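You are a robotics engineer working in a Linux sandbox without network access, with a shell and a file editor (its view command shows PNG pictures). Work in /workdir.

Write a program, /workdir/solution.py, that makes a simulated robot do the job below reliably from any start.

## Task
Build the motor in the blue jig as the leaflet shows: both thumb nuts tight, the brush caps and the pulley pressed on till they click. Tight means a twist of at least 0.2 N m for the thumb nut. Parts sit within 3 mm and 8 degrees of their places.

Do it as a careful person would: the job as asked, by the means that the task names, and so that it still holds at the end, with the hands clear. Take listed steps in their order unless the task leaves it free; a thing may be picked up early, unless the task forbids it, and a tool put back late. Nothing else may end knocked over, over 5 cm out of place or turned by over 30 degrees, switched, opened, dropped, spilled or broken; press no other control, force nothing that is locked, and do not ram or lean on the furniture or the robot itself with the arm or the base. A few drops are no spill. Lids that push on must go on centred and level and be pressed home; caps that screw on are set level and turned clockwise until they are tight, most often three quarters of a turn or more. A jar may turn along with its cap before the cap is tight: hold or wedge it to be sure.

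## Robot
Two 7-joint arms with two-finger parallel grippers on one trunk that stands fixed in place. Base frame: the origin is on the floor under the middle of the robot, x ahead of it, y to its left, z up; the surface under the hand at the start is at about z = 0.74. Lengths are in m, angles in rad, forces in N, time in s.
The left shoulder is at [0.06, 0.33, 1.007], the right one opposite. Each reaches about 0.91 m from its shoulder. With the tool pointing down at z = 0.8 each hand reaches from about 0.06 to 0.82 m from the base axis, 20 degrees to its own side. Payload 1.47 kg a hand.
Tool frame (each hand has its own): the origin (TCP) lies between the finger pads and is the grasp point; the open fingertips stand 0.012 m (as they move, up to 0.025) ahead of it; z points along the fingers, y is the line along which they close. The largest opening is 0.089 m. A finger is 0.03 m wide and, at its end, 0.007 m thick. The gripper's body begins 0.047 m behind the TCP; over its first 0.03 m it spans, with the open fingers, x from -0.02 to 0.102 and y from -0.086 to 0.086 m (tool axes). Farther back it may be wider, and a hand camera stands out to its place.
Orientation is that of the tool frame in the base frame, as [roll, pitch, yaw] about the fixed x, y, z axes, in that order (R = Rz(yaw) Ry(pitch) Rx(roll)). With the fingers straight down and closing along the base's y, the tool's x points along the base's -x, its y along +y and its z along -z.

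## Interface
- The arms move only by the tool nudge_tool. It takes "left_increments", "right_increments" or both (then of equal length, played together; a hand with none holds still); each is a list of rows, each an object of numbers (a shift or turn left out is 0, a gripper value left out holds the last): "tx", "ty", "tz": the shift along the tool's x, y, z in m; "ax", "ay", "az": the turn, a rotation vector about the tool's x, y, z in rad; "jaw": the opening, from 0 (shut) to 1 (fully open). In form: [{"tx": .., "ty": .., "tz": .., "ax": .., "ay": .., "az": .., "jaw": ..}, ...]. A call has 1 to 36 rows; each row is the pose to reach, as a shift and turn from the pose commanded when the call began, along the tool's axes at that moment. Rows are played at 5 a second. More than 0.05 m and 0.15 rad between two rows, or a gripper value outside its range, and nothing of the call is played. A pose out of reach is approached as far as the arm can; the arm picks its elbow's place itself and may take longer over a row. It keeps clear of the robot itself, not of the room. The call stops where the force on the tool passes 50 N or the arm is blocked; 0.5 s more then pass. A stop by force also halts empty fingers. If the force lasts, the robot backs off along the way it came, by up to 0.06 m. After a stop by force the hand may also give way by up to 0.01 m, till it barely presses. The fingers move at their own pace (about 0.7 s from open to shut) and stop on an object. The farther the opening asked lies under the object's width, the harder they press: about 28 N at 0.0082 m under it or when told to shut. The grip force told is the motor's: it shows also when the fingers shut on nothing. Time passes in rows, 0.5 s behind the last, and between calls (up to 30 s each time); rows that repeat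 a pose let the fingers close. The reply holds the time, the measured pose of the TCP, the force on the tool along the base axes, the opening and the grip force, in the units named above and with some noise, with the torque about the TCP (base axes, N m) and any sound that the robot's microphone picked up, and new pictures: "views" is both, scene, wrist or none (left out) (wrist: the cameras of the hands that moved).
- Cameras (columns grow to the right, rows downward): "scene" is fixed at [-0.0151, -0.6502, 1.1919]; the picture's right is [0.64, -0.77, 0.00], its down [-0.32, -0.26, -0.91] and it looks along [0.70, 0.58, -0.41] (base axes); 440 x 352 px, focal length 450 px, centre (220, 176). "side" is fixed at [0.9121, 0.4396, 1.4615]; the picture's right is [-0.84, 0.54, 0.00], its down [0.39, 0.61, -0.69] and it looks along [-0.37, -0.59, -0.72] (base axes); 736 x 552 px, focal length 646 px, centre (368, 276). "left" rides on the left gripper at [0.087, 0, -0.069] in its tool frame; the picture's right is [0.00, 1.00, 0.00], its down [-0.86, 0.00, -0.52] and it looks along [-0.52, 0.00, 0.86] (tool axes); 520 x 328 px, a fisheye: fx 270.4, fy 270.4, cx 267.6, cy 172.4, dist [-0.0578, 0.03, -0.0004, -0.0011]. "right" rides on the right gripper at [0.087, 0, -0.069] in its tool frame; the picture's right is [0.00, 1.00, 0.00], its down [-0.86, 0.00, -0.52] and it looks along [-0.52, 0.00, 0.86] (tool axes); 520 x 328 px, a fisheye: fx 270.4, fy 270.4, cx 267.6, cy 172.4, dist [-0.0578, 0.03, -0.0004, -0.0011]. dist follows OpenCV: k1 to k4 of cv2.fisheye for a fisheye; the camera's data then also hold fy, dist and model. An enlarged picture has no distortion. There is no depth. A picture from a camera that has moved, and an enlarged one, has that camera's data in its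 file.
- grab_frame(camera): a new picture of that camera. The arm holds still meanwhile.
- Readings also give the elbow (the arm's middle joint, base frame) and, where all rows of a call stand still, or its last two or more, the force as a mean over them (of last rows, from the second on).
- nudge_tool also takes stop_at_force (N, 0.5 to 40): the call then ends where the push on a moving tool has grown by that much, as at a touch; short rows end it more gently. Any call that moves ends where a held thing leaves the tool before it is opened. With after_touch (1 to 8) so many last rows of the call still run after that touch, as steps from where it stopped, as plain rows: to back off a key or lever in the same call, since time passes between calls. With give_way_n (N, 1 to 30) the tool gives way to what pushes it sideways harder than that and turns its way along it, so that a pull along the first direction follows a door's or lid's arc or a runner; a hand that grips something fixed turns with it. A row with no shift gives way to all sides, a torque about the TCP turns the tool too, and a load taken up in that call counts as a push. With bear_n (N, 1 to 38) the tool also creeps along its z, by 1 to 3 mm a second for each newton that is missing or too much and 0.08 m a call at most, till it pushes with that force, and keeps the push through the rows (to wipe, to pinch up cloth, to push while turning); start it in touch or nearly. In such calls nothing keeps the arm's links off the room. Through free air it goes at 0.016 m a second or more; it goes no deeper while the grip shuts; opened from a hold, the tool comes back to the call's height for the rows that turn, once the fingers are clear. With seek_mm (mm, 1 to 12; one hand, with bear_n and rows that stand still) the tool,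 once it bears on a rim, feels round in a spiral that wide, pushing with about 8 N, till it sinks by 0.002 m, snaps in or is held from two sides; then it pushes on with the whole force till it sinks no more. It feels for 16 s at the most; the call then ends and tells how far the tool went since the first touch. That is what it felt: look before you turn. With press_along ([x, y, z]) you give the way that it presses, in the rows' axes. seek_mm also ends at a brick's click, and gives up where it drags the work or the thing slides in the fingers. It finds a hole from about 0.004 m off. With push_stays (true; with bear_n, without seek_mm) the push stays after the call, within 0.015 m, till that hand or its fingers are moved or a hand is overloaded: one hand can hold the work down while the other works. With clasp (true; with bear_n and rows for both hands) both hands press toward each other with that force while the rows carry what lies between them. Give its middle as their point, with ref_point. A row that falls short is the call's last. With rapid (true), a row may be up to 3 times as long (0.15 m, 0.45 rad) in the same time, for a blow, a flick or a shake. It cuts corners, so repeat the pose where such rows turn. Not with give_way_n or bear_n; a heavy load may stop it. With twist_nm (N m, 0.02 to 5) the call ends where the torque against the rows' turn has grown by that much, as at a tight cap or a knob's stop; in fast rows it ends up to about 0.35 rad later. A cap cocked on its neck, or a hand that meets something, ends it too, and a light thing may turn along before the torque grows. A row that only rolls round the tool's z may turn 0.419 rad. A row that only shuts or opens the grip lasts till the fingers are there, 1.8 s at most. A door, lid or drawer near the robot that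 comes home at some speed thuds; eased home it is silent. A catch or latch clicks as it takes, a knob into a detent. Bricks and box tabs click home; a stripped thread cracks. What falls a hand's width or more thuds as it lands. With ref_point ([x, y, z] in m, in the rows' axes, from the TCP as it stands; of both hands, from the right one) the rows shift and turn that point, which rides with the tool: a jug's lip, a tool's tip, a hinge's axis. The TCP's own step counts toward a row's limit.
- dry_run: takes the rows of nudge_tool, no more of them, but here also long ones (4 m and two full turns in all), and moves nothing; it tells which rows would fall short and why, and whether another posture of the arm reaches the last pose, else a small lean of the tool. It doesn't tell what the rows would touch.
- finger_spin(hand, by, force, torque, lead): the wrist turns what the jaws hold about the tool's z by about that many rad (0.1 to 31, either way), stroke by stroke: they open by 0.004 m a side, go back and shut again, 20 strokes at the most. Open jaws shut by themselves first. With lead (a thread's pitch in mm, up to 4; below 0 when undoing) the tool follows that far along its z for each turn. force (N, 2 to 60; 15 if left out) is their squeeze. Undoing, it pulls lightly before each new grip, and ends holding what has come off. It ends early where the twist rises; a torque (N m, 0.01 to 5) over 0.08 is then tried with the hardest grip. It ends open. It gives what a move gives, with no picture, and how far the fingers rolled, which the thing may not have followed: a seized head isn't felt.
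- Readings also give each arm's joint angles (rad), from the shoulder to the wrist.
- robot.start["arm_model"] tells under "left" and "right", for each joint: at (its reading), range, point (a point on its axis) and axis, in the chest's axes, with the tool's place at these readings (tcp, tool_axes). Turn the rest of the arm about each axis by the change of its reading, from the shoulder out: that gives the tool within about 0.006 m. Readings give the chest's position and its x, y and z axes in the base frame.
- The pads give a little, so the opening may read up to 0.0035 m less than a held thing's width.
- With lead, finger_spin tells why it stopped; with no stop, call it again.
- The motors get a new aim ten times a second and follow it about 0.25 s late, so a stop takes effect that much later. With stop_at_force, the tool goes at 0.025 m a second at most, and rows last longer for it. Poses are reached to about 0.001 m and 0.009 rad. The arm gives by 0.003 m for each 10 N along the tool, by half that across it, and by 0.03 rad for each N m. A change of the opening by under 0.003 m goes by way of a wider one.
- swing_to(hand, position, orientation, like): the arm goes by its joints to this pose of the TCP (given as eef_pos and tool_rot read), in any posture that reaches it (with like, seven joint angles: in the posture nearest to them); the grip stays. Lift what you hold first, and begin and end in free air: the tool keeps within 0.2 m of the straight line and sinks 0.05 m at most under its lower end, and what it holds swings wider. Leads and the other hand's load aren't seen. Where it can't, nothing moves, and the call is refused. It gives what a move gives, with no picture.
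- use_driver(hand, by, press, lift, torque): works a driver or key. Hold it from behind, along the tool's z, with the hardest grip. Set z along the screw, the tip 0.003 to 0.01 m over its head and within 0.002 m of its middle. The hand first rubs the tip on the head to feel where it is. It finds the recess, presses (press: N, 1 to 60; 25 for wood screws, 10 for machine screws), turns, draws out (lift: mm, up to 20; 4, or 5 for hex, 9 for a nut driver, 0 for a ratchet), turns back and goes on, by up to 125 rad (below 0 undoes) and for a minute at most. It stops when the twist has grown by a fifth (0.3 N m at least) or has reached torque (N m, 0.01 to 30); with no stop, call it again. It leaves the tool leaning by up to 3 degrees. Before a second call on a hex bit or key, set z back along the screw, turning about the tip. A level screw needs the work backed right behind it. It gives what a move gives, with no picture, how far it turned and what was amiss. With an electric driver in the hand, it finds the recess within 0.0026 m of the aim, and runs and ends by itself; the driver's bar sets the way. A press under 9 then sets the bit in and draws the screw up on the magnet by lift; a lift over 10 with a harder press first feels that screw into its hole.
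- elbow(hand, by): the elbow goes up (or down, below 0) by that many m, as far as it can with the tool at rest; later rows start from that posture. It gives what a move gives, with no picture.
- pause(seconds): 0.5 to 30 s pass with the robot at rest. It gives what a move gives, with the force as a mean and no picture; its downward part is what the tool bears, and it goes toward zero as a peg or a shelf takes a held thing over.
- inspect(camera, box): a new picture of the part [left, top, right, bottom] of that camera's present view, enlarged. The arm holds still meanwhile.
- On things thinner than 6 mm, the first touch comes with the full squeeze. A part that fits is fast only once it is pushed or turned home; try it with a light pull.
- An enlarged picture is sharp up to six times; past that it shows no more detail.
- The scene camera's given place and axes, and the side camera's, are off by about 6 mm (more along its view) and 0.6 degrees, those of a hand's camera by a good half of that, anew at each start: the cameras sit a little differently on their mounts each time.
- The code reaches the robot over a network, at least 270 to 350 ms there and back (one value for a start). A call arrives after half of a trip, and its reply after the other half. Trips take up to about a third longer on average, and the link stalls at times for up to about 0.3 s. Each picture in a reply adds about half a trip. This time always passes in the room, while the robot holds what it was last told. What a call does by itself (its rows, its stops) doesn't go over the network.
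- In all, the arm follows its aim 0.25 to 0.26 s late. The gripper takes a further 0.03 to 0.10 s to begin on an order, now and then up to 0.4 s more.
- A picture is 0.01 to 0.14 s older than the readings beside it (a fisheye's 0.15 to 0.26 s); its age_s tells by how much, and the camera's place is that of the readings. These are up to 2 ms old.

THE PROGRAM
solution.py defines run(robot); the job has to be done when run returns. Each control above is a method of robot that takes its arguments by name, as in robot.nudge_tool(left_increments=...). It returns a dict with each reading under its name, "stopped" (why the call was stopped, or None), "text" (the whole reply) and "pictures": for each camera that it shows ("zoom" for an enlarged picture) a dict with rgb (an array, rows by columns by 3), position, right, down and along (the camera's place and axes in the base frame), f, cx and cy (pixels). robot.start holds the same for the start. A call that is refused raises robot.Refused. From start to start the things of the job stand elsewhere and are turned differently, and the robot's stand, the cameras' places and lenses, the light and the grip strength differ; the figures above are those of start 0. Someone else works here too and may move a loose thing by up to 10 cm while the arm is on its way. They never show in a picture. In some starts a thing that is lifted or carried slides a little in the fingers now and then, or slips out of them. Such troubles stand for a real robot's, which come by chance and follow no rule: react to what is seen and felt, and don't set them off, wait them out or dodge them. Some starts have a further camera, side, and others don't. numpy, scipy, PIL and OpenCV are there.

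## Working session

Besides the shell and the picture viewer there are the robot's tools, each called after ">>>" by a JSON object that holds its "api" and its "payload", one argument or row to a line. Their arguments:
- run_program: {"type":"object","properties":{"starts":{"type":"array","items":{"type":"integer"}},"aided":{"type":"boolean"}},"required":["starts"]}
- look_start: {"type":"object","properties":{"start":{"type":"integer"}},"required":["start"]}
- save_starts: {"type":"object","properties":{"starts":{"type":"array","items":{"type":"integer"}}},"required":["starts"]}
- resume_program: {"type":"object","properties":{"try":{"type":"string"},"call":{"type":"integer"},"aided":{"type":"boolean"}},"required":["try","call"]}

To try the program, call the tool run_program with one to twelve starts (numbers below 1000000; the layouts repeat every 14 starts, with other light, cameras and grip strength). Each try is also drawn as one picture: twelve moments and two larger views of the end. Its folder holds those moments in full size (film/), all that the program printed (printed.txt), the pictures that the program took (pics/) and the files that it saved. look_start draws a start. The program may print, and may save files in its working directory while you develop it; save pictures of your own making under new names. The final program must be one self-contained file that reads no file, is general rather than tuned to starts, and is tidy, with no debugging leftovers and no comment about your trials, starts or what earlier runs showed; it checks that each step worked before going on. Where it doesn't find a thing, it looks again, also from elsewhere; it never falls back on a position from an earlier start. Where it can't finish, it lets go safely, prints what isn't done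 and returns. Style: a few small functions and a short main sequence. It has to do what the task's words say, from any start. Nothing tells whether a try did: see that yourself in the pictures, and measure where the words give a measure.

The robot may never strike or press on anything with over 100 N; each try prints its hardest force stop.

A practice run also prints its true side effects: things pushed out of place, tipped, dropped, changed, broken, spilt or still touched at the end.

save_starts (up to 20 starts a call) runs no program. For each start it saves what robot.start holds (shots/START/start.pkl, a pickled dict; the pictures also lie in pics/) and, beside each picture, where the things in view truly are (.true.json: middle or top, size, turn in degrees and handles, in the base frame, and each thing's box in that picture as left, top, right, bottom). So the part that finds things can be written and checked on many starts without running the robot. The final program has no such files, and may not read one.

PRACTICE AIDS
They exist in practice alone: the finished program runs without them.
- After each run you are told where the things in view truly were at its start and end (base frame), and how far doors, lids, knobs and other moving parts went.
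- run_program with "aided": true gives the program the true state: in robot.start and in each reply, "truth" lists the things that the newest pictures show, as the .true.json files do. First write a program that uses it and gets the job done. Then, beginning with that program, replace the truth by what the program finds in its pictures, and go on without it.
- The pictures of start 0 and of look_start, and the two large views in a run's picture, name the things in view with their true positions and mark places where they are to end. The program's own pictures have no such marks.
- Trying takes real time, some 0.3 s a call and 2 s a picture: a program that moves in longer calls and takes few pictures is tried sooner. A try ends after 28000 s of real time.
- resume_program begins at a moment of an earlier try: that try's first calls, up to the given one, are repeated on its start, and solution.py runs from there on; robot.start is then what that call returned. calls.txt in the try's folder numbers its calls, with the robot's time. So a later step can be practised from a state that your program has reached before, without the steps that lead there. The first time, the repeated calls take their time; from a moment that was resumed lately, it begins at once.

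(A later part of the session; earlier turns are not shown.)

```bash
cd /workdir && cat src/d_hand.py src/e_find.py
```

```text
# ---------------------------------------------------------------- hands

FULL_OPENING, PAD_GIVE = 88.7, 3.6
ARM_LENGTH = 644.0
WRIST_RANGE = 2.95
WRIST_BALL = np.vstack([circle(50, -25), circle(35, -42), circle(15, -52)])
ROW_KEYS = ("tx", "ty", "tz", "ax", "ay", "az")


def tip_length(opening):
    """How far the fingertips stand ahead of the TCP: they swing on links of 55 mm."""
    return np.sqrt(55.0 ** 2 - (opening / 2 - 8.9) ** 2) - 30.0


def finger_boxes(opening):
    """The fingers as rows of (middle x, middle y, half x, half y, back z, front z) in the tool frame."""
    half, tip = opening / 2, tip_length(opening)
    return [box for side in (-1, 1) for box in (
        (0, side * (half + 3.5), 15, 3.5, tip - 70, tip),
        (0, side * (half + 10), 9, 3.5, tip - 70, tip - 9),
        (0, side * (half + 15), 15, 8, tip - 70, tip - 36),
        (0, side * (half + 30), 9, 9, tip - 80, tip - 48),
        (0, side * (half + 44), 9, 9, tip - 100, tip - 62))]


def tool_pose(place, heading, lean=(0.0, 0.0)):
    """Fingers down, the camera toward the heading, and the whole leant about a level axis."""
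    return twist([*place, *lean, 0]) @ pose(yaw=heading, roll=PI)


def heading_and_lean(tool):
    axis = np.array([tool[1, 2], -tool[0, 2], 0.0])
    lean = axis * np.arctan2(norm(axis), -tool[2, 2]) / max(norm(axis), 1e-9)
    return bearing((twist([0, 0, 0, *-lean]) @ tool)[:, 0]), lean[:2]


def backed_off(tool, height):
    """The pose, raised by a height in the plane of the pads."""
    up = np.array([0.0, 0.0, 1.0]) - tool[2, 1] * tool[:3, 1]
    return pose(*height * up / up[2]) @ tool


class Hand:
    """One arm with its gripper and its camera."""

    def __init__(self, robot, name):
        self.robot, self.name = robot, name
        self.side = 1 if name == "left" else -1
        self.load, self.origin = None, None     # what it holds, in the tool frame, and where that came from
        self.clicked, self.mishaps = False, []
        start = self.read(robot.start)
        self.aim = self.tool
        self.shoulder = 1000 * (np.array(start["chest position"]) + start["arm_model"][name]["point"][0])
        picture = start["pictures"].get(name) or robot.grab_frame(camera=name)["pictures"][name]
        self.given_mount = self.mount = inv(self.tool) @ camera_pose(picture)
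        self.first_view = View(picture, self.tool @ self.mount, self.tool, self.opening)

    def read(self, reply):
        roll, pitch, yaw = reply[self.name + "_tool_rot"]
        self.tool = pose(*1000 * np.array(reply[self.name + "_eef_pos"]), yaw, pitch, roll)
        self.opening = 1000 * reply[self.name + "_gripper_width"]
        self.force = np.array(reply[self.name + "_wrist_force"])
        self.torque, self.squeeze = np.array(reply[self.name + "_torque"]), reply.get(self.name + "_grip_force")  #dev
        self.joints = np.array(reply[self.name + "_joint angles"])
        self.wrist = self.side * self.joints[6]
        self.clicked |= bool(re.search("heard:.*(snap|click)", reply["text"]))
        return reply

    def outward(self, tool):
        return bearing(tool[:3, 3] - self.shoulder)

    def stretch(self, tool):
        """How far from the shoulder the wrist must at least be for this pose."""
        x, y, z = (self.shoulder - tool[:3, 3]) @ tool[:3, :3]
        return np.hypot(np.hypot(x, y) - 76.0, z + 247.0)

    def wrist_at(self, tool):
        return wrap(heading_and_lean(tool)[0] - self.outward(tool))

    def wrist_points(self, tool):
        """Points on the underside of the wrist, which stands behind the gripper and toward the shoulder."""
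        inward = twist([0, 0, 0, *heading_and_lean(tool)[1], 0]) @ twist([0, 0, 0, 0, 0, self.outward(tool) + PI])
        return carry(tool, [0, 0, -247]) + 76 * inward[:3, 0] + WRIST_BALL

    def reaches(self, tool):
        off_trunk = carry(tool, [0, 0, -247])[0] > 200
        return off_trunk and self.stretch(tool) < ARM_LENGTH - 4 and abs(self.wrist_at(tool)) < WRIST_RANGE

    def upright_at(self, point, wrist=None):
        """Fingers down at a point, with the wrist at an angle or about as it is."""
        wrist = np.clip(self.wrist, -2.6, 2.6) if wrist is None else wrist
        return tool_pose(point, bearing(point - self.shoulder) + wrist)

    def drawn_in(self, tool):
        """The pose, shifted toward the shoulder as far as the arm's length asks for."""
        out = self.outward(tool)
        for _ in range(100):
            if self.stretch(tool) < ARM_LENGTH:
                break
            tool = pose(-4 * np.cos(out), -4 * np.sin(out)) @ tool
        return tool

    def play(self, poses, opening=None, **options):
        """Runs the poses as the rows of one call. Returns why it was stopped, or None."""
        steps = np.array([untwist(inv(self.aim) @ target) for target in poses]) / [1000, 1000, 1000, 1, 1, 1]
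        steps[:, 5] = np.unwrap(steps[:, 5])
        jaw = {} if opening is None else {"jaw": float(np.clip(opening / FULL_OPENING, 0, 1))}
        rows = [dict(zip(ROW_KEYS, step), **jaw) for step in steps.round(7).tolist()]
        reply = self.read(self.robot.nudge_tool(**{self.name + "_increments": rows}, **options))
        astray = not (self.is_at(poses[-1], 12) or self.presses)
        if reply["stopped"] or "bear_n" in options or "out of reach" in reply["text"] or astray:
            self.aim = self.tool
        else:
            # The hand lands a little off at random, so one reading tells only part of where it is aimed.
            self.aim = poses[-1] @ twist(untwist(inv(poses[-1]) @ self.tool) * 0.35 * (not self.presses))
        if self.load and (self.opening < self.load.kind.thinnest - PAD_GIVE or "left the tool" in reply["text"]):
            name, self.load = self.load.kind.name, None
            self.play([raised(self.aim, 2)] * 2, self.opening + 6)
            raise Trouble(f"the {name} slipped out of the fingers")
        return reply["stopped"]

    @property
    def presses(self):
        return norm(self.force) > 7

    def is_at(self, tool, within=5.0):
        miss = untwist(inv(tool) @ self.tool)
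        return max(norm(miss[:3]), 150 * norm(miss[3:])) < within

    def way(self, targets, step):
        """Poses along straight lines through the targets, turning the way round that the wrist allows."""
        heading, lean = heading_and_lean(self.aim)
        unwound = self.outward(self.aim) + self.wrist
        states = [np.r_[self.aim[:3, 3], unwound + wrap(heading - unwound), lean]]
        for target in targets:
            heading, lean = heading_and_lean(target)
            turn = wrap(heading - states[-1][3])
            if abs(turn) > 0.1 and abs(states[-1][3] + turn - self.outward(target)) > 3.2:
                turn = self.outward(target) + self.wrist_at(target) - states[-1][3]
            end = np.r_[target[:3, 3], states[-1][3] + turn, lean]
            count = max(norm((end - states[-1])[:3]) / step, norm((end - states[-1])[3:]) / 0.12)
            if count > 0.02 or target is targets[-1]:
                states += [*np.linspace(states[-1], end, int(count) + 2)[1:], end]
        return [self.drawn_in(tool_pose(state[:3], state[3], state[4:])) for state in states[1:]]

    def move(self, *targets, opening=None, step=40.0):
        """Goes through free air from target to target. Tells whether it got to the last one."""
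        poses = self.way(targets, step)
        poses.append(poses[-1])
        while poses:
            turns = np.cumsum([norm(untwist(inv(a) @ b)[3:]) for a, b in zip([self.aim] + poses, poses[:36])])
            count = int(np.sum(turns < 3.0))
            end = poses[count - 1]
            if stopped := self.play(poses[:count], opening):
                raise Trouble(f"the {self.name} hand was {stopped}")
            if not self.is_at(end): log('  miss', short(inv(end) @ self.tool), self.force)  #dev
            if self.is_at(end, 20) and not (self.is_at(end) or self.presses):
                self.play([end] * 2)
            if not self.is_at(end):
                return False
            poses = poses[count:]
        return True

    def fly(self, *targets, opening=None):
        """Moves high over the table; where the arm ends up cramped, it swings into an easy posture and comes again."""
        if self.move(*targets, opening=opening) and max(abs(self.joints[[0, 2]])) < 2.75:
            return
        log('  cramped', self.joints)  #dev
        easy = self.upright_at(self.shoulder + [480, -70 * self.side, 60])
        self.move(raised(self.aim, easy[2, 3] - self.aim[2, 3]), easy)
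        self.read(self.robot.swing_to(
            hand=self.name, position=(easy[:3, 3] / 1000).tolist(), orientation=[PI, 0.0, bearing(easy[:, 0])],
            like=[-self.side * self.outward(easy), 0.5, 0, 1.8, 0, 1, self.side * self.wrist_at(easy)]))
        self.aim = self.tool
        if not self.move(*(targets[1:] or targets), opening=opening):
            raise Trouble(f"the {self.name} arm fell short")

    def set_opening(self, opening):
        self.play([self.aim] * 2, opening)

    def roll(self, wrist, opening, step=0.41, **options):
        """Sets the opening, then rolls the wrist to an angle. Returns why it was stopped, or None."""
        angle = self.wrist - wrist
        return self.play([self.aim @ pose(yaw=part) for part in np.linspace(0, angle, int(abs(angle) / step) + 2)],
                         opening, **options)

    def look(self, point=None, radius=0.0):
        """A picture of the hand's camera: all of it, or enlarged round a point."""
        if point is None:
            picture = self.robot.grab_frame(camera=self.name)["pictures"][self.name]
        else:
            local = carry(inv(self.tool @ self.mount), point)
            lens = self.first_view
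            half = np.clip(lens.focal * radius / norm(local), 43, lens.size[1] / 2 - 1)
            middle = np.clip(lens.pixels(local[None])[0], half, lens.size - half)
            box = [int(value) for value in (*(middle - half), *(middle + half))]
            picture = self.robot.inspect(camera=self.name, box=box)["pictures"]["zoom"]
        tool = camera_pose(picture) @ inv(self.given_mount)
        tool[:3, 3] = self.tool[:3, 3]
        return View(picture, tool @ self.mount, tool, self.opening)


# ---------------------------------------------------------------- finding things

ROUGH_TABLE = 740.0
FAR = 930.0
RACK_HEIGHT, PEG_HEIGHT = 6.0, 42.0
TAPE = 0.4                          # the height given to what is only a mark on the table
WORK_PLACE, FRONT = 385.0, 338.0    # how far it reaches to either side of the jig, and toward the robot


def disc(radius):
    return np.uint8(np.hypot(*np.mgrid[-radius:radius + 1, -radius:radius + 1]) < radius + 0.5)


def median(layers, quorum=1):
    """The median of those layers that are not nan; 0 where these are too few."""
    seen = np.isfinite(layers).sum(axis=0)
    middle = np.take_along_axis(np.sort(layers, axis=0), np.array([(seen - 1) // 2, seen // 2]), axis=0)
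    return np.where(seen < quorum, 0, middle).mean(axis=0)


class Chart:
    """Several views laid onto level planes; on each plane, what lies at that height comes out sharp."""
    CELL = 2.0

    def __init__(self, views, table, low, high, earlier=None):
        self.views, self.table, self.earlier = views, table, earlier
        self.grid = np.dstack(np.meshgrid(*(np.arange(a, b, self.CELL) for a, b in zip(low, high)), indexing="ij"))
        self.planes = {}

    def layers(self, views, height):
        """The tones of each view at a height over the table; nan where it shows nothing."""
        points = np.insert(self.grid.reshape(-1, 2), 2, self.table + height, axis=1)
        layers = []
        for view in views:
            pixels = view.project(points)
            pixels[~view.frames(pixels)] = -9
            layers.append(cv2.remap(view.tones, np.float32(pixels.reshape(self.grid.shape)), None, cv2.INTER_LINEAR,
                                    borderValue=(np.nan,) * 3))
        return np.array(layers)

    def plane(self, height):
        if height not in self.planes:
            self.planes[height] = median(self.layers(self.views, height))
        return self.planes[height]

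    def likeness(self, tone, height):
        return likeness(self.plane(height), tone)

    def strange(self, things=()):
        """Where, for all the views can tell, something other than these things covers the table."""
        amounts = norm(self.layers([view.without(things) for view in self.views], 3) * np.float32([0.2, 1, 1]), axis=3)
        return np.sum(amounts > 0.07, axis=0) > np.maximum(1, 0.8 * np.isfinite(amounts).sum(axis=0))

    def clutter(self):
        """Where something clearly stands on the table."""
        tones = self.plane(7)
        strange = (norm(tones[..., 1:], axis=2) > 0.1) | (tones[..., 0] < -0.8)
        return cv2.morphologyEx(np.uint8(ndimage.binary_fill_holes(strange)), cv2.MORPH_OPEN, disc(3))

    @cached_property
    def leaflets(self):
        """Where the leaflets stand: they are wide, and reach to the back of the table."""
        labels = ndimage.label(cv2.morphologyEx(self.clutter(), cv2.MORPH_OPEN, np.ones((15, 31))))[0]
        return np.isin(labels, labels[self.grid[..., 0] > FAR - 10]) & (labels > 0)

    @cached_property
    def rack(self):
        """Where the wooden rack lies."""
        wood = cv2.morphologyEx(np.uint8(self.likeness(WOOD, 7) > 0.1), cv2.MORPH_CLOSE, disc(8))
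        return cv2.morphologyEx(wood, cv2.MORPH_OPEN, np.ones((15, 15))) > 0

    def spots(self, tone, inner, outer, height, count):
        """The best places for a ring of this tone with none of it farther outside, as (merit, point)."""
        reach = int(outer / self.CELL) + 7
        radii = self.CELL * np.hypot(*np.mgrid[-reach:reach + 1, -reach:reach + 1])
        ring, around = (radii >= inner) & (radii <= outer), abs(radii - outer - 8) < 4
        merit = cv2.filter2D(self.likeness(tone, height), -1, ring / ring.sum() - around / around.sum())
        merit[(self.earlier or self).leaflets] = 0
        peaks = (merit == ndimage.maximum_filter(merit, 13)) & (merit > max(0.08, 0.25 * merit.max()))
        found = [(value, np.r_[point, self.table + height]) for value, point in zip(merit[peaks], self.grid[peaks])]
        return sorted(found, key=lambda spot: -spot[0])[:count]

    def best_views(self, point, others, size):
        """The nearest views that show a point, and have all within a size of it in the picture."""
        surroundings = point + 0.7 * size * np.vstack([np.eye(3), -np.eye(3)])
        views = [view for view in self.views
                 if view.frames(view.project(surroundings)).all() and view.shows(point[None], others)[0]]
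        return sorted(views, key=lambda view: -view.scale(point))[:5]

    def denies(self, thing, others):
        """Whether the views show well that the thing is not at its place."""
        views = [view for view in self.best_views(thing.middle, others, thing.kind.size)
                 if view.scale(thing.middle) > 0.75]
        return len(views) > 1 and fit(views, *thing, ON_TABLE, (3, 1), others)[1] < 0.45

    def candidates(self, kind, others, attitudes=(np.eye(4),)):
        """Places where the views show such a part, apart from the other things, as (merit, thing), the best first."""
        found = []
        for attitude in attitudes:
            inner, outer, height = kind.patch
            anchor = carry(attitude, [0, 0, height])
            lowest = min(0.0, (kind.corners @ attitude[2, :3]).min())
            inner *= abs(attitude[2, 2]) > 0.99
            for merit, spot in self.spots(kind.tone, inner, outer, round(anchor[2] - lowest), kind.count + 4):
                near = [other for other in others if norm(other.middle - spot) < 110]
                views = self.best_views(spot, near, kind.size)
                if len(views) < 2 or any(covers(other, spot) for other in others):
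                    continue
                support, thing = laid_at(views, kind, pose(*-anchor) @ attitude, spot, near)
                found.append((support * merit ** 0.25, thing))
                log('   cand', kind.name, merit, support, short(thing.place))  #dev
        return sorted(found, key=lambda hit: -hit[0])

    def news(self, kind, things, ground, known, highest):
        """The patches that may be a lost part, as (merit, point), the best first.

        Such a patch lies where the table should be bare, or has the part's tone and rests on the rack or on a thing.
        Ground and known are the heights without and with the things.
        """
        alike = [thing for thing in things if norm(np.subtract(thing.kind.tone, kind.tone) * [0.3, 1, 1]) < 0.4]
        views, bare, found = [view.without(alike) for view in self.views], known < self.table + TAPE / 2, []
        new = ndimage.binary_fill_holes(self.strange(things) & bare)
        ceiling = known + np.select([bare, (known > ground) | (abs(ground - self.table - RACK_HEIGHT) < 1)], [10, kind.size + 8], -np.inf)
        for height in range(8, highest, 6):
            like = ndimage.binary_fill_holes(likeness(median(self.layers(views, height), 3), kind.tone) > 0.15)
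            perched = like & (self.table + height < ceiling)
            labels, count = ndimage.label(cv2.morphologyEx(np.uint8(new | perched), cv2.MORPH_OPEN, disc(2)))
            for patch in (labels == label for label in range(1, count + 1)):
                share = patch.sum() * self.CELL ** 2 / kind.area
                found.append((min(share, 4 / share) * (like[patch].mean() + 0.6 * new[patch].mean()),
                              np.r_[self.grid[patch].mean(axis=0), self.table + height]))
            new[:] = False
        best = []
        for merit, spot in sorted(found, key=lambda hit: -hit[0]):
            if merit > 0.2 and all(norm((spot - other)[:2]) > kind.size for _, other in best):
                best.append((merit, spot))
        return best


def tone_share(views, thing):
    """How much of the thing's silhouette has its tone."""
    tones = np.vstack([view.tones[view.silhouette(bodies([thing]))] for view in views])
    return np.sum(likeness(tones, thing.kind.tone) > 0.03) / max(len(tones), 1)


def how_it_lies(views, kind, spot, floors, others):
    """The best guess, as (support, thing), for a part near a spot that may lie any way up, and lean on other things."""
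    guesses = []
    for attitude in map(kind.resting, [pose()] + kind.toppled):
        centre = carry(attitude, kind.centre)
        for z in [floors[0] + centre[2]] + [spot[2]] * bool(floors[1] > floors[0] + 1):
            guesses.append(laid_at(views, kind, pose(*-centre) @ attitude, (*spot[:2], z), others, kind.size / 6 + 4))
    found = [(0.0, None)]
    for _, guess in sorted(guesses, key=lambda hit: -hit[0])[:3]:
        place, support = fit_leaning(views, *guess, others)
        # The outline of many a part is the same upside down; only its bore or its carbon tells.
        for place, support in (place, support), fit(views, kind, place @ kind.flip, np.eye(6), (1.2, 0.6), others):
            thing = Thing(kind, place @ kind.flip if kind.reversible and place[2, 2] < 0 else place)
            log('   lean', kind.name, support, tone_share(views, thing), short(place))  #dev
            if thing.lowest > floors[0] - 2.5 and not any(thing.matches(other, 5, PI) for other in others):
                found.append((support * min(1.0, 0.6 + 4 * tone_share(views, thing)) - 0.02 * place[2, 2], thing))
    return max(found, key=lambda hit: hit[0])


def laid_at(views, kind, attitude, spot, others, span=6):
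    """The best fit, as (support, thing), of a part in this attitude at a spot, turned any way about the vertical."""
    turn = 2 * PI if abs(attitude[2, 2]) < 0.99 else PI if kind.turns == 2 else 0.0
    yaws = np.linspace(0, turn, int(turn * max(kind.size, 16) / 11) + 1, endpoint=False)
    place = max((fit(views[:3], kind, pose(*spot, yaw) @ attitude, spans=(span,)) for yaw in yaws), key=lambda hit: hit[1])[0]
    place = fit(views, kind, place, SHIFTS, (kind.height / 10 + 2, 2), others)[0]
    place, support = fit(views, kind, place, UPRIGHT, (1.5,), others)
    return support, Thing(kind, place)


def covers(thing, point):
    """Whether a point lies within the thing, as seen from above."""
    shadow = cv2.convexHull(np.float32(carry(thing.place, thing.kind.corners)[:, :2]))
    return cv2.pointPolygonTest(shadow, (float(point[0]), float(point[1])), False) > 0


def views_round(hand, jig):
    """Enlarged pictures of the jig from all sides, with the jig in different places of the lens."""
    views, middle = [], carry(jig, JIG.middle)
    outward, way = hand.outward(jig), np.copysign(1, hand.wrist)
    for turn, lean, sight, distance in (
            (2.7, (0, 0), (0, 0.05), 290), (1.7, (0.3, -0.15), (0.45, -0.25), 270), (0.7, (0, -0.4), (-0.4, -0.3), 300),
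            (-0.4, (0, -0.15), (0, 0), 270), (-1.5, (-0.3, -0.15), (0, -0.35), 250),
            (-2.6, (0, -0.35), (-0.45, -0.2), 330), (-2.7, (0, 0), (0.4, -0.3), 260)):
        tool = tool_pose((0, 0, 0), outward + way * turn, pose(yaw=outward)[:2, :2] @ lean)
        ray = np.r_[sight, 1.0]
        tool[:3, 3] = middle - carry(tool @ hand.mount, distance * ray / norm(ray))
        tool[2, 3] = max(tool[2, 3], jig[2, 3] + 185)
        hand.fly(hand.drawn_in(tool))
        views.append(hand.look(middle, 95))
    return views


def calibrate(albums, jig):
    """Finds how each camera truly sits on its hand, from that hand's views of the jig. Returns the jig's pose."""
    pairs = [(index, view) for index, album in enumerate(albums.values()) for view in album]
    views = [view for _, view in pairs]
    jig = max((fit(views[::4], JIG, jig @ pose(yaw=yaw), spans=(20, 6)) for yaw in np.arange(0, PI, PI / 8)),
              key=lambda hit: sum(fit([view], JIG, hit[0], spans=(8,))[1] for view in views[::4]))[0]
    places = [fit([view], JIG, fit([view], JIG, jig, spans=(16, 6))[0], UPRIGHT, (5, 2))[0] for view in views]
    mounts = [hand.mount for hand in albums]
    for loss in ("soft_l1", "cauchy", "cauchy"):
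        found = [(index, Edges(view, JIG, place, 0.4)) for (index, view), place in zip(pairs, places)]
        found = [(index, edges, *edges.nearest()) for index, edges in found if len(edges.points) >= 20]

        def corrected(x):
            return jig @ pose(*x[:4]), [mount @ twist(change) for mount, change in zip(mounts, x[4:].reshape(-1, 6))]

        def misfit(x):
            place, seats = corrected(x)
            return np.concatenate([(edges.shift(place, edges.view.tool @ seats[index]) - offsets) * (strength > 0.2)
                                   for index, edges, offsets, strength in found])

        jig, mounts = corrected(least_squares(misfit, np.zeros(4 + 6 * len(mounts)), loss=loss, f_scale=0.7,
                                              x_scale="jac").x)
        places = [jig] * len(views)
        for index, view in pairs:
            view.camera = view.tool @ mounts[index]
    if min(fit(album, JIG, jig, spans=())[1] for album in albums.values()) < 0.5:
        raise Trouble("the pictures of the jig do not agree")
    for hand, mount in zip(albums, mounts):
        hand.mount = mount
    return jig
```

```bash
cd /workdir && cat src/f_plan.py src/g_bench.py
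```

```text
# ---------------------------------------------------------------- planning

PICK_GAP, RELEASE_GAP = 10.0, 5.0
TRAVEL_HEIGHT, MOST_FALL = 160.0, 15.0
LEANS = np.radians(sorted(range(-170, 181, 10), key=abs))


def box_points(x, y, half_x, half_y, back, front, step=3.0):
    """Points all over the surface of a box."""
    axes = [np.linspace(low, high, int((high - low) / step) + 2)
            for low, high in ((x - half_x, x + half_x), (y - half_y, y + half_y), (back, front))]
    points = np.stack(np.meshgrid(*axes, indexing="ij"), axis=-1)
    skin = np.ones(points.shape[:3], bool)
    skin[1:-1, 1:-1, 1:-1] = False
    return points[skin]


@cache
def gripper_points(width, opening):
    """The room that the gripper takes while its fingers go from an opening to a width, in the tool frame."""
    boxes = [(5, 0, 26, 52, -80, -47, 5), (0, 0, 36, 52, -170, -80, 6), (0, 0, 48, 48, -300, -170, 12),
             (-45, 0, 13, 17, -122, -81, 5), (88, 0, 17, 14, -100, -66, 5), (60, 0, 25, 6, -130, -86, 6)]
    return np.vstack([box_points(*box) for box in boxes + finger_boxes(width) + finger_boxes(opening)])


def cloud(hand):
    """Points all over the hand and its load, in the tool frame."""
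    points = gripper_points(round(hand.opening), round(hand.opening))
    return np.vstack([points, carry(hand.load.place, hand.load.kind.corners)]) if hand.load else points


class Relief:
    """The heights of all that stands on the table, to tell how much room there is for a hand that comes from above."""
    MARGINS = (1, 3, 6, 12)

    def __init__(self, corner, ground, things):
        self.corner, self.table = corner, float(ground.min())
        heights = ground.copy()
        for kind, place in things:
            for solid in kind.solids:
                points = carry(place, solid.corners)
                cells = np.rint(points[:, 1::-1] - corner[::-1]).astype(np.int32)
                shadow = cv2.fillConvexPoly(np.zeros(ground.shape, np.uint8), cv2.convexHull(cells), 1) > 0
                heights[shadow] = np.maximum(heights[shadow], points[:, 2].max())
        self.layers = [cv2.dilate(heights, disc(margin)) for margin in self.MARGINS]

    def under(self, points):
        """The heights under the points, for each of the margins."""
        cells = np.clip(np.rint(points[..., :2] - self.corner).astype(int), 0, np.array(self.layers[0].shape) - 1)
        return (layer[cells[..., 0], cells[..., 1]] for layer in self.layers)

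    def room(self, points):
        """How many of the margins the points keep."""
        return len(list(itertools.takewhile(lambda heights: np.all(points[:, 2] >= heights + 0.8), self.under(points))))


def ground_of(chart, things):
    """The table's heights, mm by mm, with all that is not one of the things: leaflets, the rack, other people's work."""
    unknown, marked = chart.clutter(), chart.strange()
    for kind, place in things:
        cells = np.int32((carry(place, kind.corners)[:, 1::-1] - chart.grid[0, 0, ::-1]) / chart.CELL)
        shadow = cv2.fillConvexPoly(np.zeros_like(unknown), cv2.convexHull(cells), 1)
        shadow = cv2.dilate(shadow, disc(int(3 + min(kind.height, 50) / 5))) > 0
        unknown[shadow] = marked[shadow] = 0
    inside = abs(chart.grid[..., 1] - chart.grid[..., 1].mean()) < WORK_PLACE
    unknown[inside] = cv2.morphologyEx(unknown, cv2.MORPH_OPEN, disc(5))[inside]
    heights = np.where(unknown, 10 + 2 * chart.CELL * ndimage.distance_transform_edt(unknown), TAPE * marked).clip(0, 120)
    heights[chart.rack] = RACK_HEIGHT
    for kind, place in things:
        if kind is SLEEVE:
            heights[norm(chart.grid - place[:2, 3], axis=2) < 4] = PEG_HEIGHT * (place[2, 2] > 0.9)
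    behind = np.cumsum(np.cumsum(chart.leaflets, axis=0) > 0, axis=0) * chart.CELL
    heights = np.maximum(heights, np.minimum(3 * behind, 290))
    return np.float32(np.kron(heights, np.ones((2, 2))) + chart.table)


def grip_on(kind, hold, lean, shift, stances):
    """The tool's pose in the part's frame, for a lean about the closing line, and how deep the pads reach.

    The fingertips go as deep as the hold allows, and stay off the table in each stance of the part.
    """
    grip = pose(hold.x, 0, (hold.low + hold.high) / 2, hold.yaw, -lean, PI)
    depth = (hold.high - hold.low) / 2
    for stance in stances:
        up, floor = np.array([0.0, 0.0, 1.0]), hold.low
        if stance[2, 2] < 0.9:
            up, floor = stance[2, :3], (kind.corners @ stance[2, :3]).min() + 1.7
        along, across, ahead = up @ grip[:3, :3]
        corner = 15 * abs(along) + along * shift + (hold.width / 2 + 12) * abs(across)
        depth = min(depth, (up @ grip[:3, 3] - floor - corner) / max(-ahead, 1e-3))
    return grip @ pose(-shift, 0, depth - tip_length(hold.width)), depth


def closes_freely(kind, grip, width):
    """Whether no other bit of the part is in the gripper's way."""
    points = carry(grip, gripper_points(width + 3, width + 3))
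    points = points[norm(points - kind.middle, axis=1) < kind.size + 2]
    return all(np.all((points @ solid.faces[:, :3].T + solid.faces[:, 3]).max(axis=1) > 1.2) for solid in kind.solids)


@dataclass
class Plan:
    """Which hand takes a thing, how, and where to. Start and goal are those of its look-alike poses that suit the grip."""
    cost: float
    hand: Hand
    thing: Thing
    width: float
    grip: np.ndarray
    start: np.ndarray
    goal: Seat


def look_alikes(seats):
    return [replace(seat, place=seat.place @ pose(yaw=yaw))
            for seat in seats for yaw in np.linspace(0, 2 * PI, seat.kind.turns, endpoint=False)]


def stance_cost(hand, relief, place, grip, width, gap):
    """What speaks against holding a part like this at a place; infinite where it cannot be done."""
    tool = place @ grip
    high = tool.copy()
    high[2, 3] += max(0.0, relief.table + TRAVEL_HEIGHT - place[2, 3])
    if not (hand.reaches(tool) and hand.reaches(high)) or relief.room(hand.wrist_points(tool)) < 2:
        return np.inf
    cost = (np.inf, 3.0, 1.2, 0.4, 0.0)[relief.room(carry(tool, gripper_points(width, width + gap)))]
    if gap == PICK_GAP:
        sight = np.linspace(carry(tool, hand.mount[:3, 3]), carry(tool, [0, 0, tip_length(width) - 4]), 50)[:-6]
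        cost += (2.0, 0.6, 0.3, 0.1, 0.0)[relief.room(sight)]
    cost += sum(3.0 for failed in hand.mishaps if norm((tool - failed) / [0.7, 0.7, 0.7, 25]) < 1)
    return cost + (hand.wrist_at(tool) / PI) ** 4 + 2 * (hand.stretch(high) / ARM_LENGTH) ** 6 + (220 / hand.stretch(tool)) ** 4


def best_stance(hand, relief, seats, grip, width, gap):
    costs = [stance_cost(hand, relief, seat.release, grip, width, gap) for seat in seats]
    return min(costs), seats[np.argmin(costs)]


def suited(seats, turn):
    """Those of the seats at which a hand, so turned against the part, points down with its closing line most level."""
    slopes = [(abs(up[1]), seat) for seat in seats if -(up := seat.place[2] @ turn)[2] > np.cos(seat.most_lean)]
    least = min([slope for slope, _ in slopes] + [0.45])
    return [seat for slope, seat in slopes if slope < least + 0.05]


def grips(kind, starts, goals):
    """The grips that suit some of the starts and some of the goals, as (cost, width, grip, those starts and goals).

    Over the table the fingers may stand out under a part that they have turned; it then falls the last bit.
    """
    for lean, hold in itertools.product(LEANS, kind.holds):
        turn = pose(yaw=hold.yaw, pitch=-lean, roll=PI)
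        ends = suited(starts, turn), suited(goals, turn)
        if not all(ends):
            continue
        stances = [min((seat.place for seat in end), key=lambda place: place[2] @ turn[:, 2]) for end in ends]
        ups = np.array([stance[2] @ turn for stance in stances])
        tilts = np.arccos(np.minimum(1.0, -ups[:, 2]))
        cost = sum(2.5 * tilts + tilts ** 4 + 10 * abs(ups[:, 1]))
        for shift in (0, 7, -7, 10, -10, 12, -12, 14, -14)[:9 if max(tilts) > 0.6 else 7 if max(tilts) > 0.3 else 5]:
            grip, depth = grip_on(kind, hold, lean, shift, stances if goals[0].entry else stances[:1])
            tips = carry(stances[1] @ grip, oblong(15, hold.width / 2 + 12, tip_length(hold.width)))
            fall = max(0.0, Thing(kind, stances[1]).lowest + 1.7 - tips[:, 2].min()) * (not goals[0].entry)
            if depth > 0.5 and fall < MOST_FALL:
                yield (cost + abs(shift) / 8 + 3 - 6 * depth / (hold.high - hold.low) + fall / 3, hold.width, grip,
                       (ends[0], [replace(seat, short=fall) for seat in ends[1]] if fall > 0.1 else ends[1]))


def plan_move(hands, relief, thing, seats):
    """The best way to take a thing to one of the seats, or None."""
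    best, least = None, np.inf
    origins = [Seat(*thing)]
    if thing.kind.reversible and not thing.upright:
        origins.append(Seat(thing.kind, thing.place @ thing.kind.flip))
    options = [option for origin in origins for option in grips(thing.kind, look_alikes([origin]), look_alikes(seats))]
    for (cost, width, grip, (starts, goals)), hand in itertools.product(sorted(options, key=lambda hit: hit[0]), hands):
        if cost >= least:
            break
        taking, start = best_stance(hand, relief, starts, grip, width, PICK_GAP)
        if cost + taking < least:
            leaving, goal = best_stance(hand, relief, goals, grip, width, RELEASE_GAP)
            if cost + taking + leaving < least and closes_freely(thing.kind, grip, width):
                least = cost + taking + leaving
                best = Plan(least, hand, thing, width, grip, start.place, goal)
    return best


# ---------------------------------------------------------------- the bench

LOOKING_HEIGHT = 210.0


class Bench:
    """Both hands, and what is known of the table."""

    def __init__(self, robot):
        self.hands = [Hand(robot, name) for name in ("left", "right")]
        self.hand = None                    # the one that is at work
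        self.table, self.jig, self.motor = ROUGH_TABLE, None, None
        self.chart, self.corner, self.ground = None, None, None
        self.built, self.loose, self.ever_seen, self.not_there = [], [], [], []

    def things(self, *without):
        built = [Thing(seat.kind, self.motor @ seat.place) for seat in self.built]
        return [self.jig] + built + [thing for thing in self.loose if thing not in without]

    def add(self, thing):
        self.loose += [thing] if thing else []

    def around(self, thing):
        """The things that may hide part of this one."""
        return [other for other in self.things() if (distance := norm(other.middle - thing.middle)) < 140
                and (other.kind is not thing.kind or distance > 10)]

    def relief(self, *without):
        return Relief(self.corner, self.ground, self.things(*without))

    def aloft(self, hand, tool):
        """The pose, raised till the hand and its load pass over all parts."""
        return hand.drawn_in(raised(tool, max(0.0, self.table + TRAVEL_HEIGHT - carry(tool, cloud(hand))[:, 2].min())))

    def route(self, hand, tool):
        """Up, across and down; round the leaflet where that is in the way."""
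        up, over = self.aloft(hand, hand.aim), self.aloft(hand, tool)
        relief = self.ground is not None and self.relief()
        if relief and any(relief.room(carry(on_way, cloud(hand))) < 3 for on_way in hand.way([up, over], 20)
                          if apart(on_way, up) > 10):
            log('  detour')  #dev
            return up, *(pose(min(0.0, self.jig.place[0, 3] - end[0, 3])) @ end for end in (up, over)), over, tool
        return up, over, tool

    def park(self, hand):
        hand.fly(*self.route(hand, hand.upright_at(hand.shoulder + [400, 210 * hand.side, 0])))

    def take_turn(self, hand):
        if hand is not self.hand:
            self.park(self.hands[hand.side > 0])
            self.hand = hand

    def travel(self, hand, tool, opening=None):
        self.take_turn(hand)
        up = self.aloft(hand, hand.aim)
        if opening and opening > hand.opening + 3 and not hand.is_at(up, 20):
            hand.move(up)
        hand.fly(*self.route(hand, tool), opening=opening)

    def hand_for(self, point):
        """The hand at work if it reaches the point with its fingers down, else the nearer one."""
        if self.hand.stretch(self.hand.upright_at(point)) < ARM_LENGTH - 10:
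            return self.hand
        return self.hands[int(point[1] < 0)]

    def views_from(self, stations, height=LOOKING_HEIGHT, away=True):
        """Wide pictures from above these places, looking away from the robot or toward it."""
        views = []
        for x, y in stations:
            hand, point = self.hands[int(y < 0)], np.array([x, y, self.table + height])
            wrist = np.clip(np.copysign(PI, hand.wrist) * away - hand.outward(pose(*point)), -2.85, 2.85)
            self.travel(hand, hand.drawn_in(hand.upright_at(point, wrist)), FULL_OPENING)
            views.append(hand.look())
        return views

    def close_views(self, point, radius):
        """Enlarged pictures of what lies round a point, from four sides."""
        over = np.r_[np.clip(point[:2], *self.jig.place[:2, 3] + [(-260, -380), (90, 380)]), self.table + LOOKING_HEIGHT]
        hand, views = self.hands[int(over[1] < 0)], []
        for wrist in np.copysign(1, hand.wrist) * np.array([2.4, 0.8, -0.8, -2.4]):
            self.travel(hand, hand.drawn_in(hand.upright_at(over, wrist) @ pose(40)), FULL_OPENING)
            views.append(hand.look(point, radius))
        return views

    def find_jig(self):
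        """Finds the blue jig, and from it how the cameras sit on the hands."""
        views = [hand.first_view for hand in self.hands]
        for lanes in ((), (100, -100), (-350, 350)):
            views += self.views_from([(520, lane) for lane in lanes], 260)
            spots = Chart(views, self.table, (250, -700), (900, 700)).spots(JIG.tone, *JIG.patch, 1)
            log('jig', spots)  #dev
            if spots and spots[0][0] > 0.3:
                break
        else:
            raise Trouble("the blue jig was not found")
        rough, albums = pose(*spots[0][1][:2], self.table), {}
        for hand in self.hands:
            self.take_turn(hand)
            albums[hand] = views_round(hand, rough)
        self.jig = Thing(JIG, calibrate(albums, rough))
        self.table, self.motor = self.jig.place[2, 3], raised(self.jig.place, JIG.height)
        log('jig', short(self.jig.place))  #dev

    def missing(self):
        return [kind for kind in PARTS + [SOCKET] if sum(thing.kind is kind for thing in self.things()) < kind.count]

    def surveys(self):
        """Charts of the whole work place, each from other places than the last."""
        x, y = self.jig.place[:2, 3]
        for width, rows, away in ((320, (-220, -100, 20, 130), True), (320, (-170, -40), False), (400, (-160, -40, 80), True)):
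            lanes = sorted(y + np.arange(-width, width + 1, 160), key=lambda lane: (lane * self.hand.side < 0, abs(lane)))
            stations = [(x + row, lane) for index, lane in enumerate(lanes) for row in rows[::1 - 2 * (index % 2)]]
            yield Chart(self.views_from(stations, away=away), self.table, (x - FRONT, y - 500), (FAR, y + 500), self.chart)

    def find_parts(self, wanted):
        """Looks for the loose parts, from more and more places till those of the wanted kinds are found."""
        for chart in self.surveys():
            self.loose = [thing for thing in self.loose if not chart.denies(thing, self.around(thing))]
            log('missing', [kind.name for kind in self.missing()])  #dev
            if not self.chart:
                self.chart, self.corner = chart, chart.grid[0, 0]
                self.recognise(chart, first=True)
            self.recognise(chart, first=False)
            self.ground = ground_of(self.chart, [self.jig] + self.ever_seen)
            if not set(wanted) & set(self.missing()):
                return

    def recognise(self, chart, first):
        """Adds the missing parts that the chart shows: at first only those that stand upright in the work place."""
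        for kind in self.missing():
            attitudes = [pose()] + ([] if first or kind is SOCKET else kind.toppled)
            for merit, thing in chart.candidates(kind, self.things()[1:], attitudes):
                inside = abs(thing.middle[1] - self.jig.place[1, 3]) < WORK_PLACE
                needed = (0.5 if inside else np.inf) if first else (0.45 if inside else 0.6)
                taken = any(covers(other, thing.middle) for other in self.things()[1:])
                refuted = sum(thing.matches(other, 8, 0.3) for other in self.not_there) > 1
                if merit > needed and not taken and not refuted and kind in self.missing():
                    self.settle(thing)
                    self.loose.append(thing)
                    self.ever_seen.append(Thing(*thing))
                    log('found', kind.name, merit, short(thing.place))  #dev

    def news(self, chart, kind, highest):
        ground, known = (list(Relief(self.corner, self.ground, things).under(chart.grid))[1] for things in ((), self.things()))
        return chart.news(kind, self.things(), ground, known, highest)

    def likely_spots(self, kind, points):
        """Batches of places where something shows that may be a lost part: round these points, or else anywhere."""
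        for index, point in enumerate(points):
            if all(norm(point - earlier) > 60 for earlier in points[:index]):
                views = self.close_views(np.r_[point, self.table + 30], 140)
                keep(self, kind, point)  #dev
                yield self.news(Chart(views, self.table, np.maximum(point - 150, self.corner), point + 150), kind, 140)[:2]
        for chart in self.surveys():
            keep(self, kind, len(chart.views))  #dev
            yield self.news(chart, kind, 21)[:3]

    def examine(self, kind, spot):
        """Looks at a spot from all sides. Returns the best guess of how such a part lies there, as (support, thing)."""
        views = self.close_views(spot, kind.size + 25)
        others = [other for other in self.things() if norm(other.middle - spot) < 140]
        floors = self.table, list(self.relief().under(spot + circle(kind.radius / 2, 0)))[-1].max()
        keep(self, kind, spot)  #dev
        support, thing = best = how_it_lies(views, kind, spot, floors, others)
        if 0.3 < support < 0.75:
            again = how_it_lies(views, kind, carry(thing.place, kind.centre), floors, others)
            return max(best, again, key=lambda hit: hit[0])
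        return best

    def find_lost(self, kind, *points):
        """Looks for a part that has fallen or was moved, till it is seen well. Returns it, or None."""
        best, found = 0.45, None
        for spots in self.likely_spots(kind, [point[:2] for point in points]):
            log('  news', [(round(float(m), 2), p.round().tolist()) for m, p in spots])  #dev
            for merit, spot in spots:
                weight = min(merit, 1.0) ** 0.2
                if 0.75 * weight > best:
                    support, thing = self.examine(kind, spot)
                    log('  lost', support, thing and (thing.middle.round(), round(np.degrees(np.arccos(np.clip(thing.place[2, 2], -1, 1))))))  #dev
                    best, found = max((best, found), (support * weight, thing), key=lambda hit: hit[0])
            if best > 0.55:
                break
        return found

    def settle(self, thing):
        """Sets a thing's height to that of what it stands on."""
        floor = 0.0
        if covers(self.jig, thing.middle):
            floor = JIG.height
        elif thing.kind is not SOCKET and self.chart.rack[norm(self.chart.grid - thing.middle[:2], axis=2) < 2].any():
            floor = RACK_HEIGHT
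        thing.place[2, 3] = self.table + floor - min(0.0, (thing.kind.corners @ thing.place[2, :3]).min())

    def stopovers(self, kind, attitude=None):
        """Seats where a part can wait: for the armature its socket, else places on the table with room round them."""
        sockets = [thing.place for thing in self.loose if thing.kind is SOCKET]
        if kind is ARMATURE and sockets and attitude is None:
            return [Seat(kind, raised(sockets[0], 12), 12, SOCKET_TOP)]
        room = ndimage.distance_transform_edt(self.relief().layers[0][::4, ::4] < self.table + 1) * 4 - kind.size
        points = self.corner + 4 * np.dstack(np.indices(room.shape))
        merit = np.minimum(room, 60) - 0.15 * norm(points - (470, self.jig.place[1, 3] / 2), axis=2)
        merit[(room < 8) | (abs(points[..., 0] - 530) > 160)] = -np.inf
        turn = 2 * PI if attitude is not None else PI if kind.turns == 2 else 0.1
        seats = []
        for _ in range(3):
            if np.isfinite(merit.max()):
                spot = points[merit == merit.max()][0]
                merit[norm(points - spot, axis=2) < 70] = -np.inf
                seats += [Seat(kind, pose(*spot, self.table, yaw) @ kind.resting(pose() if attitude is None else attitude))
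                          for yaw in np.arange(0, turn, PI / 6)]
        return seats

    def plan(self, things, seats, *without):
        """The best way to take one of the things to one of the seats, or None."""
        plans = [plan_move(self.hands, self.relief(thing, *without), thing, seats) for thing in things]
        return min(filter(None, plans), key=lambda plan: plan.cost, default=None)

    def view_motor(self, seats, turn=0.0):
        """Looks at the motor with the parts in these seats, and follows its play in the jig by its topmost parts."""
        point = np.r_[self.motor[:2, 3], self.table + LOOKING_HEIGHT]
        hand = self.hand_for(point)
        wrist = np.clip(hand.wrist - np.copysign(turn, hand.wrist), -2.8, 2.8)
        self.travel(hand, hand.drawn_in(hand.upright_at(point, wrist) @ pose(-30)))
        view = hand.look(carry(self.motor, [0, 0, 70]), 80)
        places = {seat.kind: seat.place for seat in seats}
        kind, offset = (TOP_BELL, places[TOP_BELL]) if NUT in places else (STUD_TIPS, pose())
        mark = Thing(kind, raised(self.jig.place, JIG.height) @ offset)
        place, support = fit([view], *mark, ON_TABLE, (1.8, 0.7), self.around(mark) if NUT in places else ())
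        log('  motor', support, short(inv(self.jig.place) @ place)[[0, 1, 5]])  #dev
        if support > 0.5:
            self.motor = place @ inv(offset)
        return view

    def check_seat(self, seat):
        """Makes sure that the seat's part is at its place, if need be from a second side. Returns its pose."""
        for turn in (0.0, 2.0):
            view = self.view_motor(self.built + [seat], turn)
            part = seat.filled(self.motor)
            place, support = fit([view], *part, ON_TABLE, (3, 1), self.around(part))
            log('  sits', support, short(inv(part.place) @ place)[[0, 1, 5]])  #dev
            if support > 0.4 and Thing(seat.kind, place).matches(part, 3, 0.12):
                return place
        raise Trouble(f"the {seat.kind.name} is not seen at its place")

    def seen_at(self, kind, *places):
        """The part, if close views from all sides show it at one of these places, else None."""
        views = self.close_views(carry(places[0], kind.middle), kind.size + 20)
        others = self.around(Thing(kind, places[0]))
        place, support = max((fit(views, kind, place, np.eye(6), (2.5, 1.2, 0.6), others) for place in places),
                             key=lambda hit: hit[1])
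        log('  seen', support, tone_share(views, Thing(kind, place)), short(inv(places[0]) @ place).round(1))  #dev
        return Thing(kind, place) if support > 0.6 and tone_share(views, Thing(kind, place)) > 0.05 else None
```

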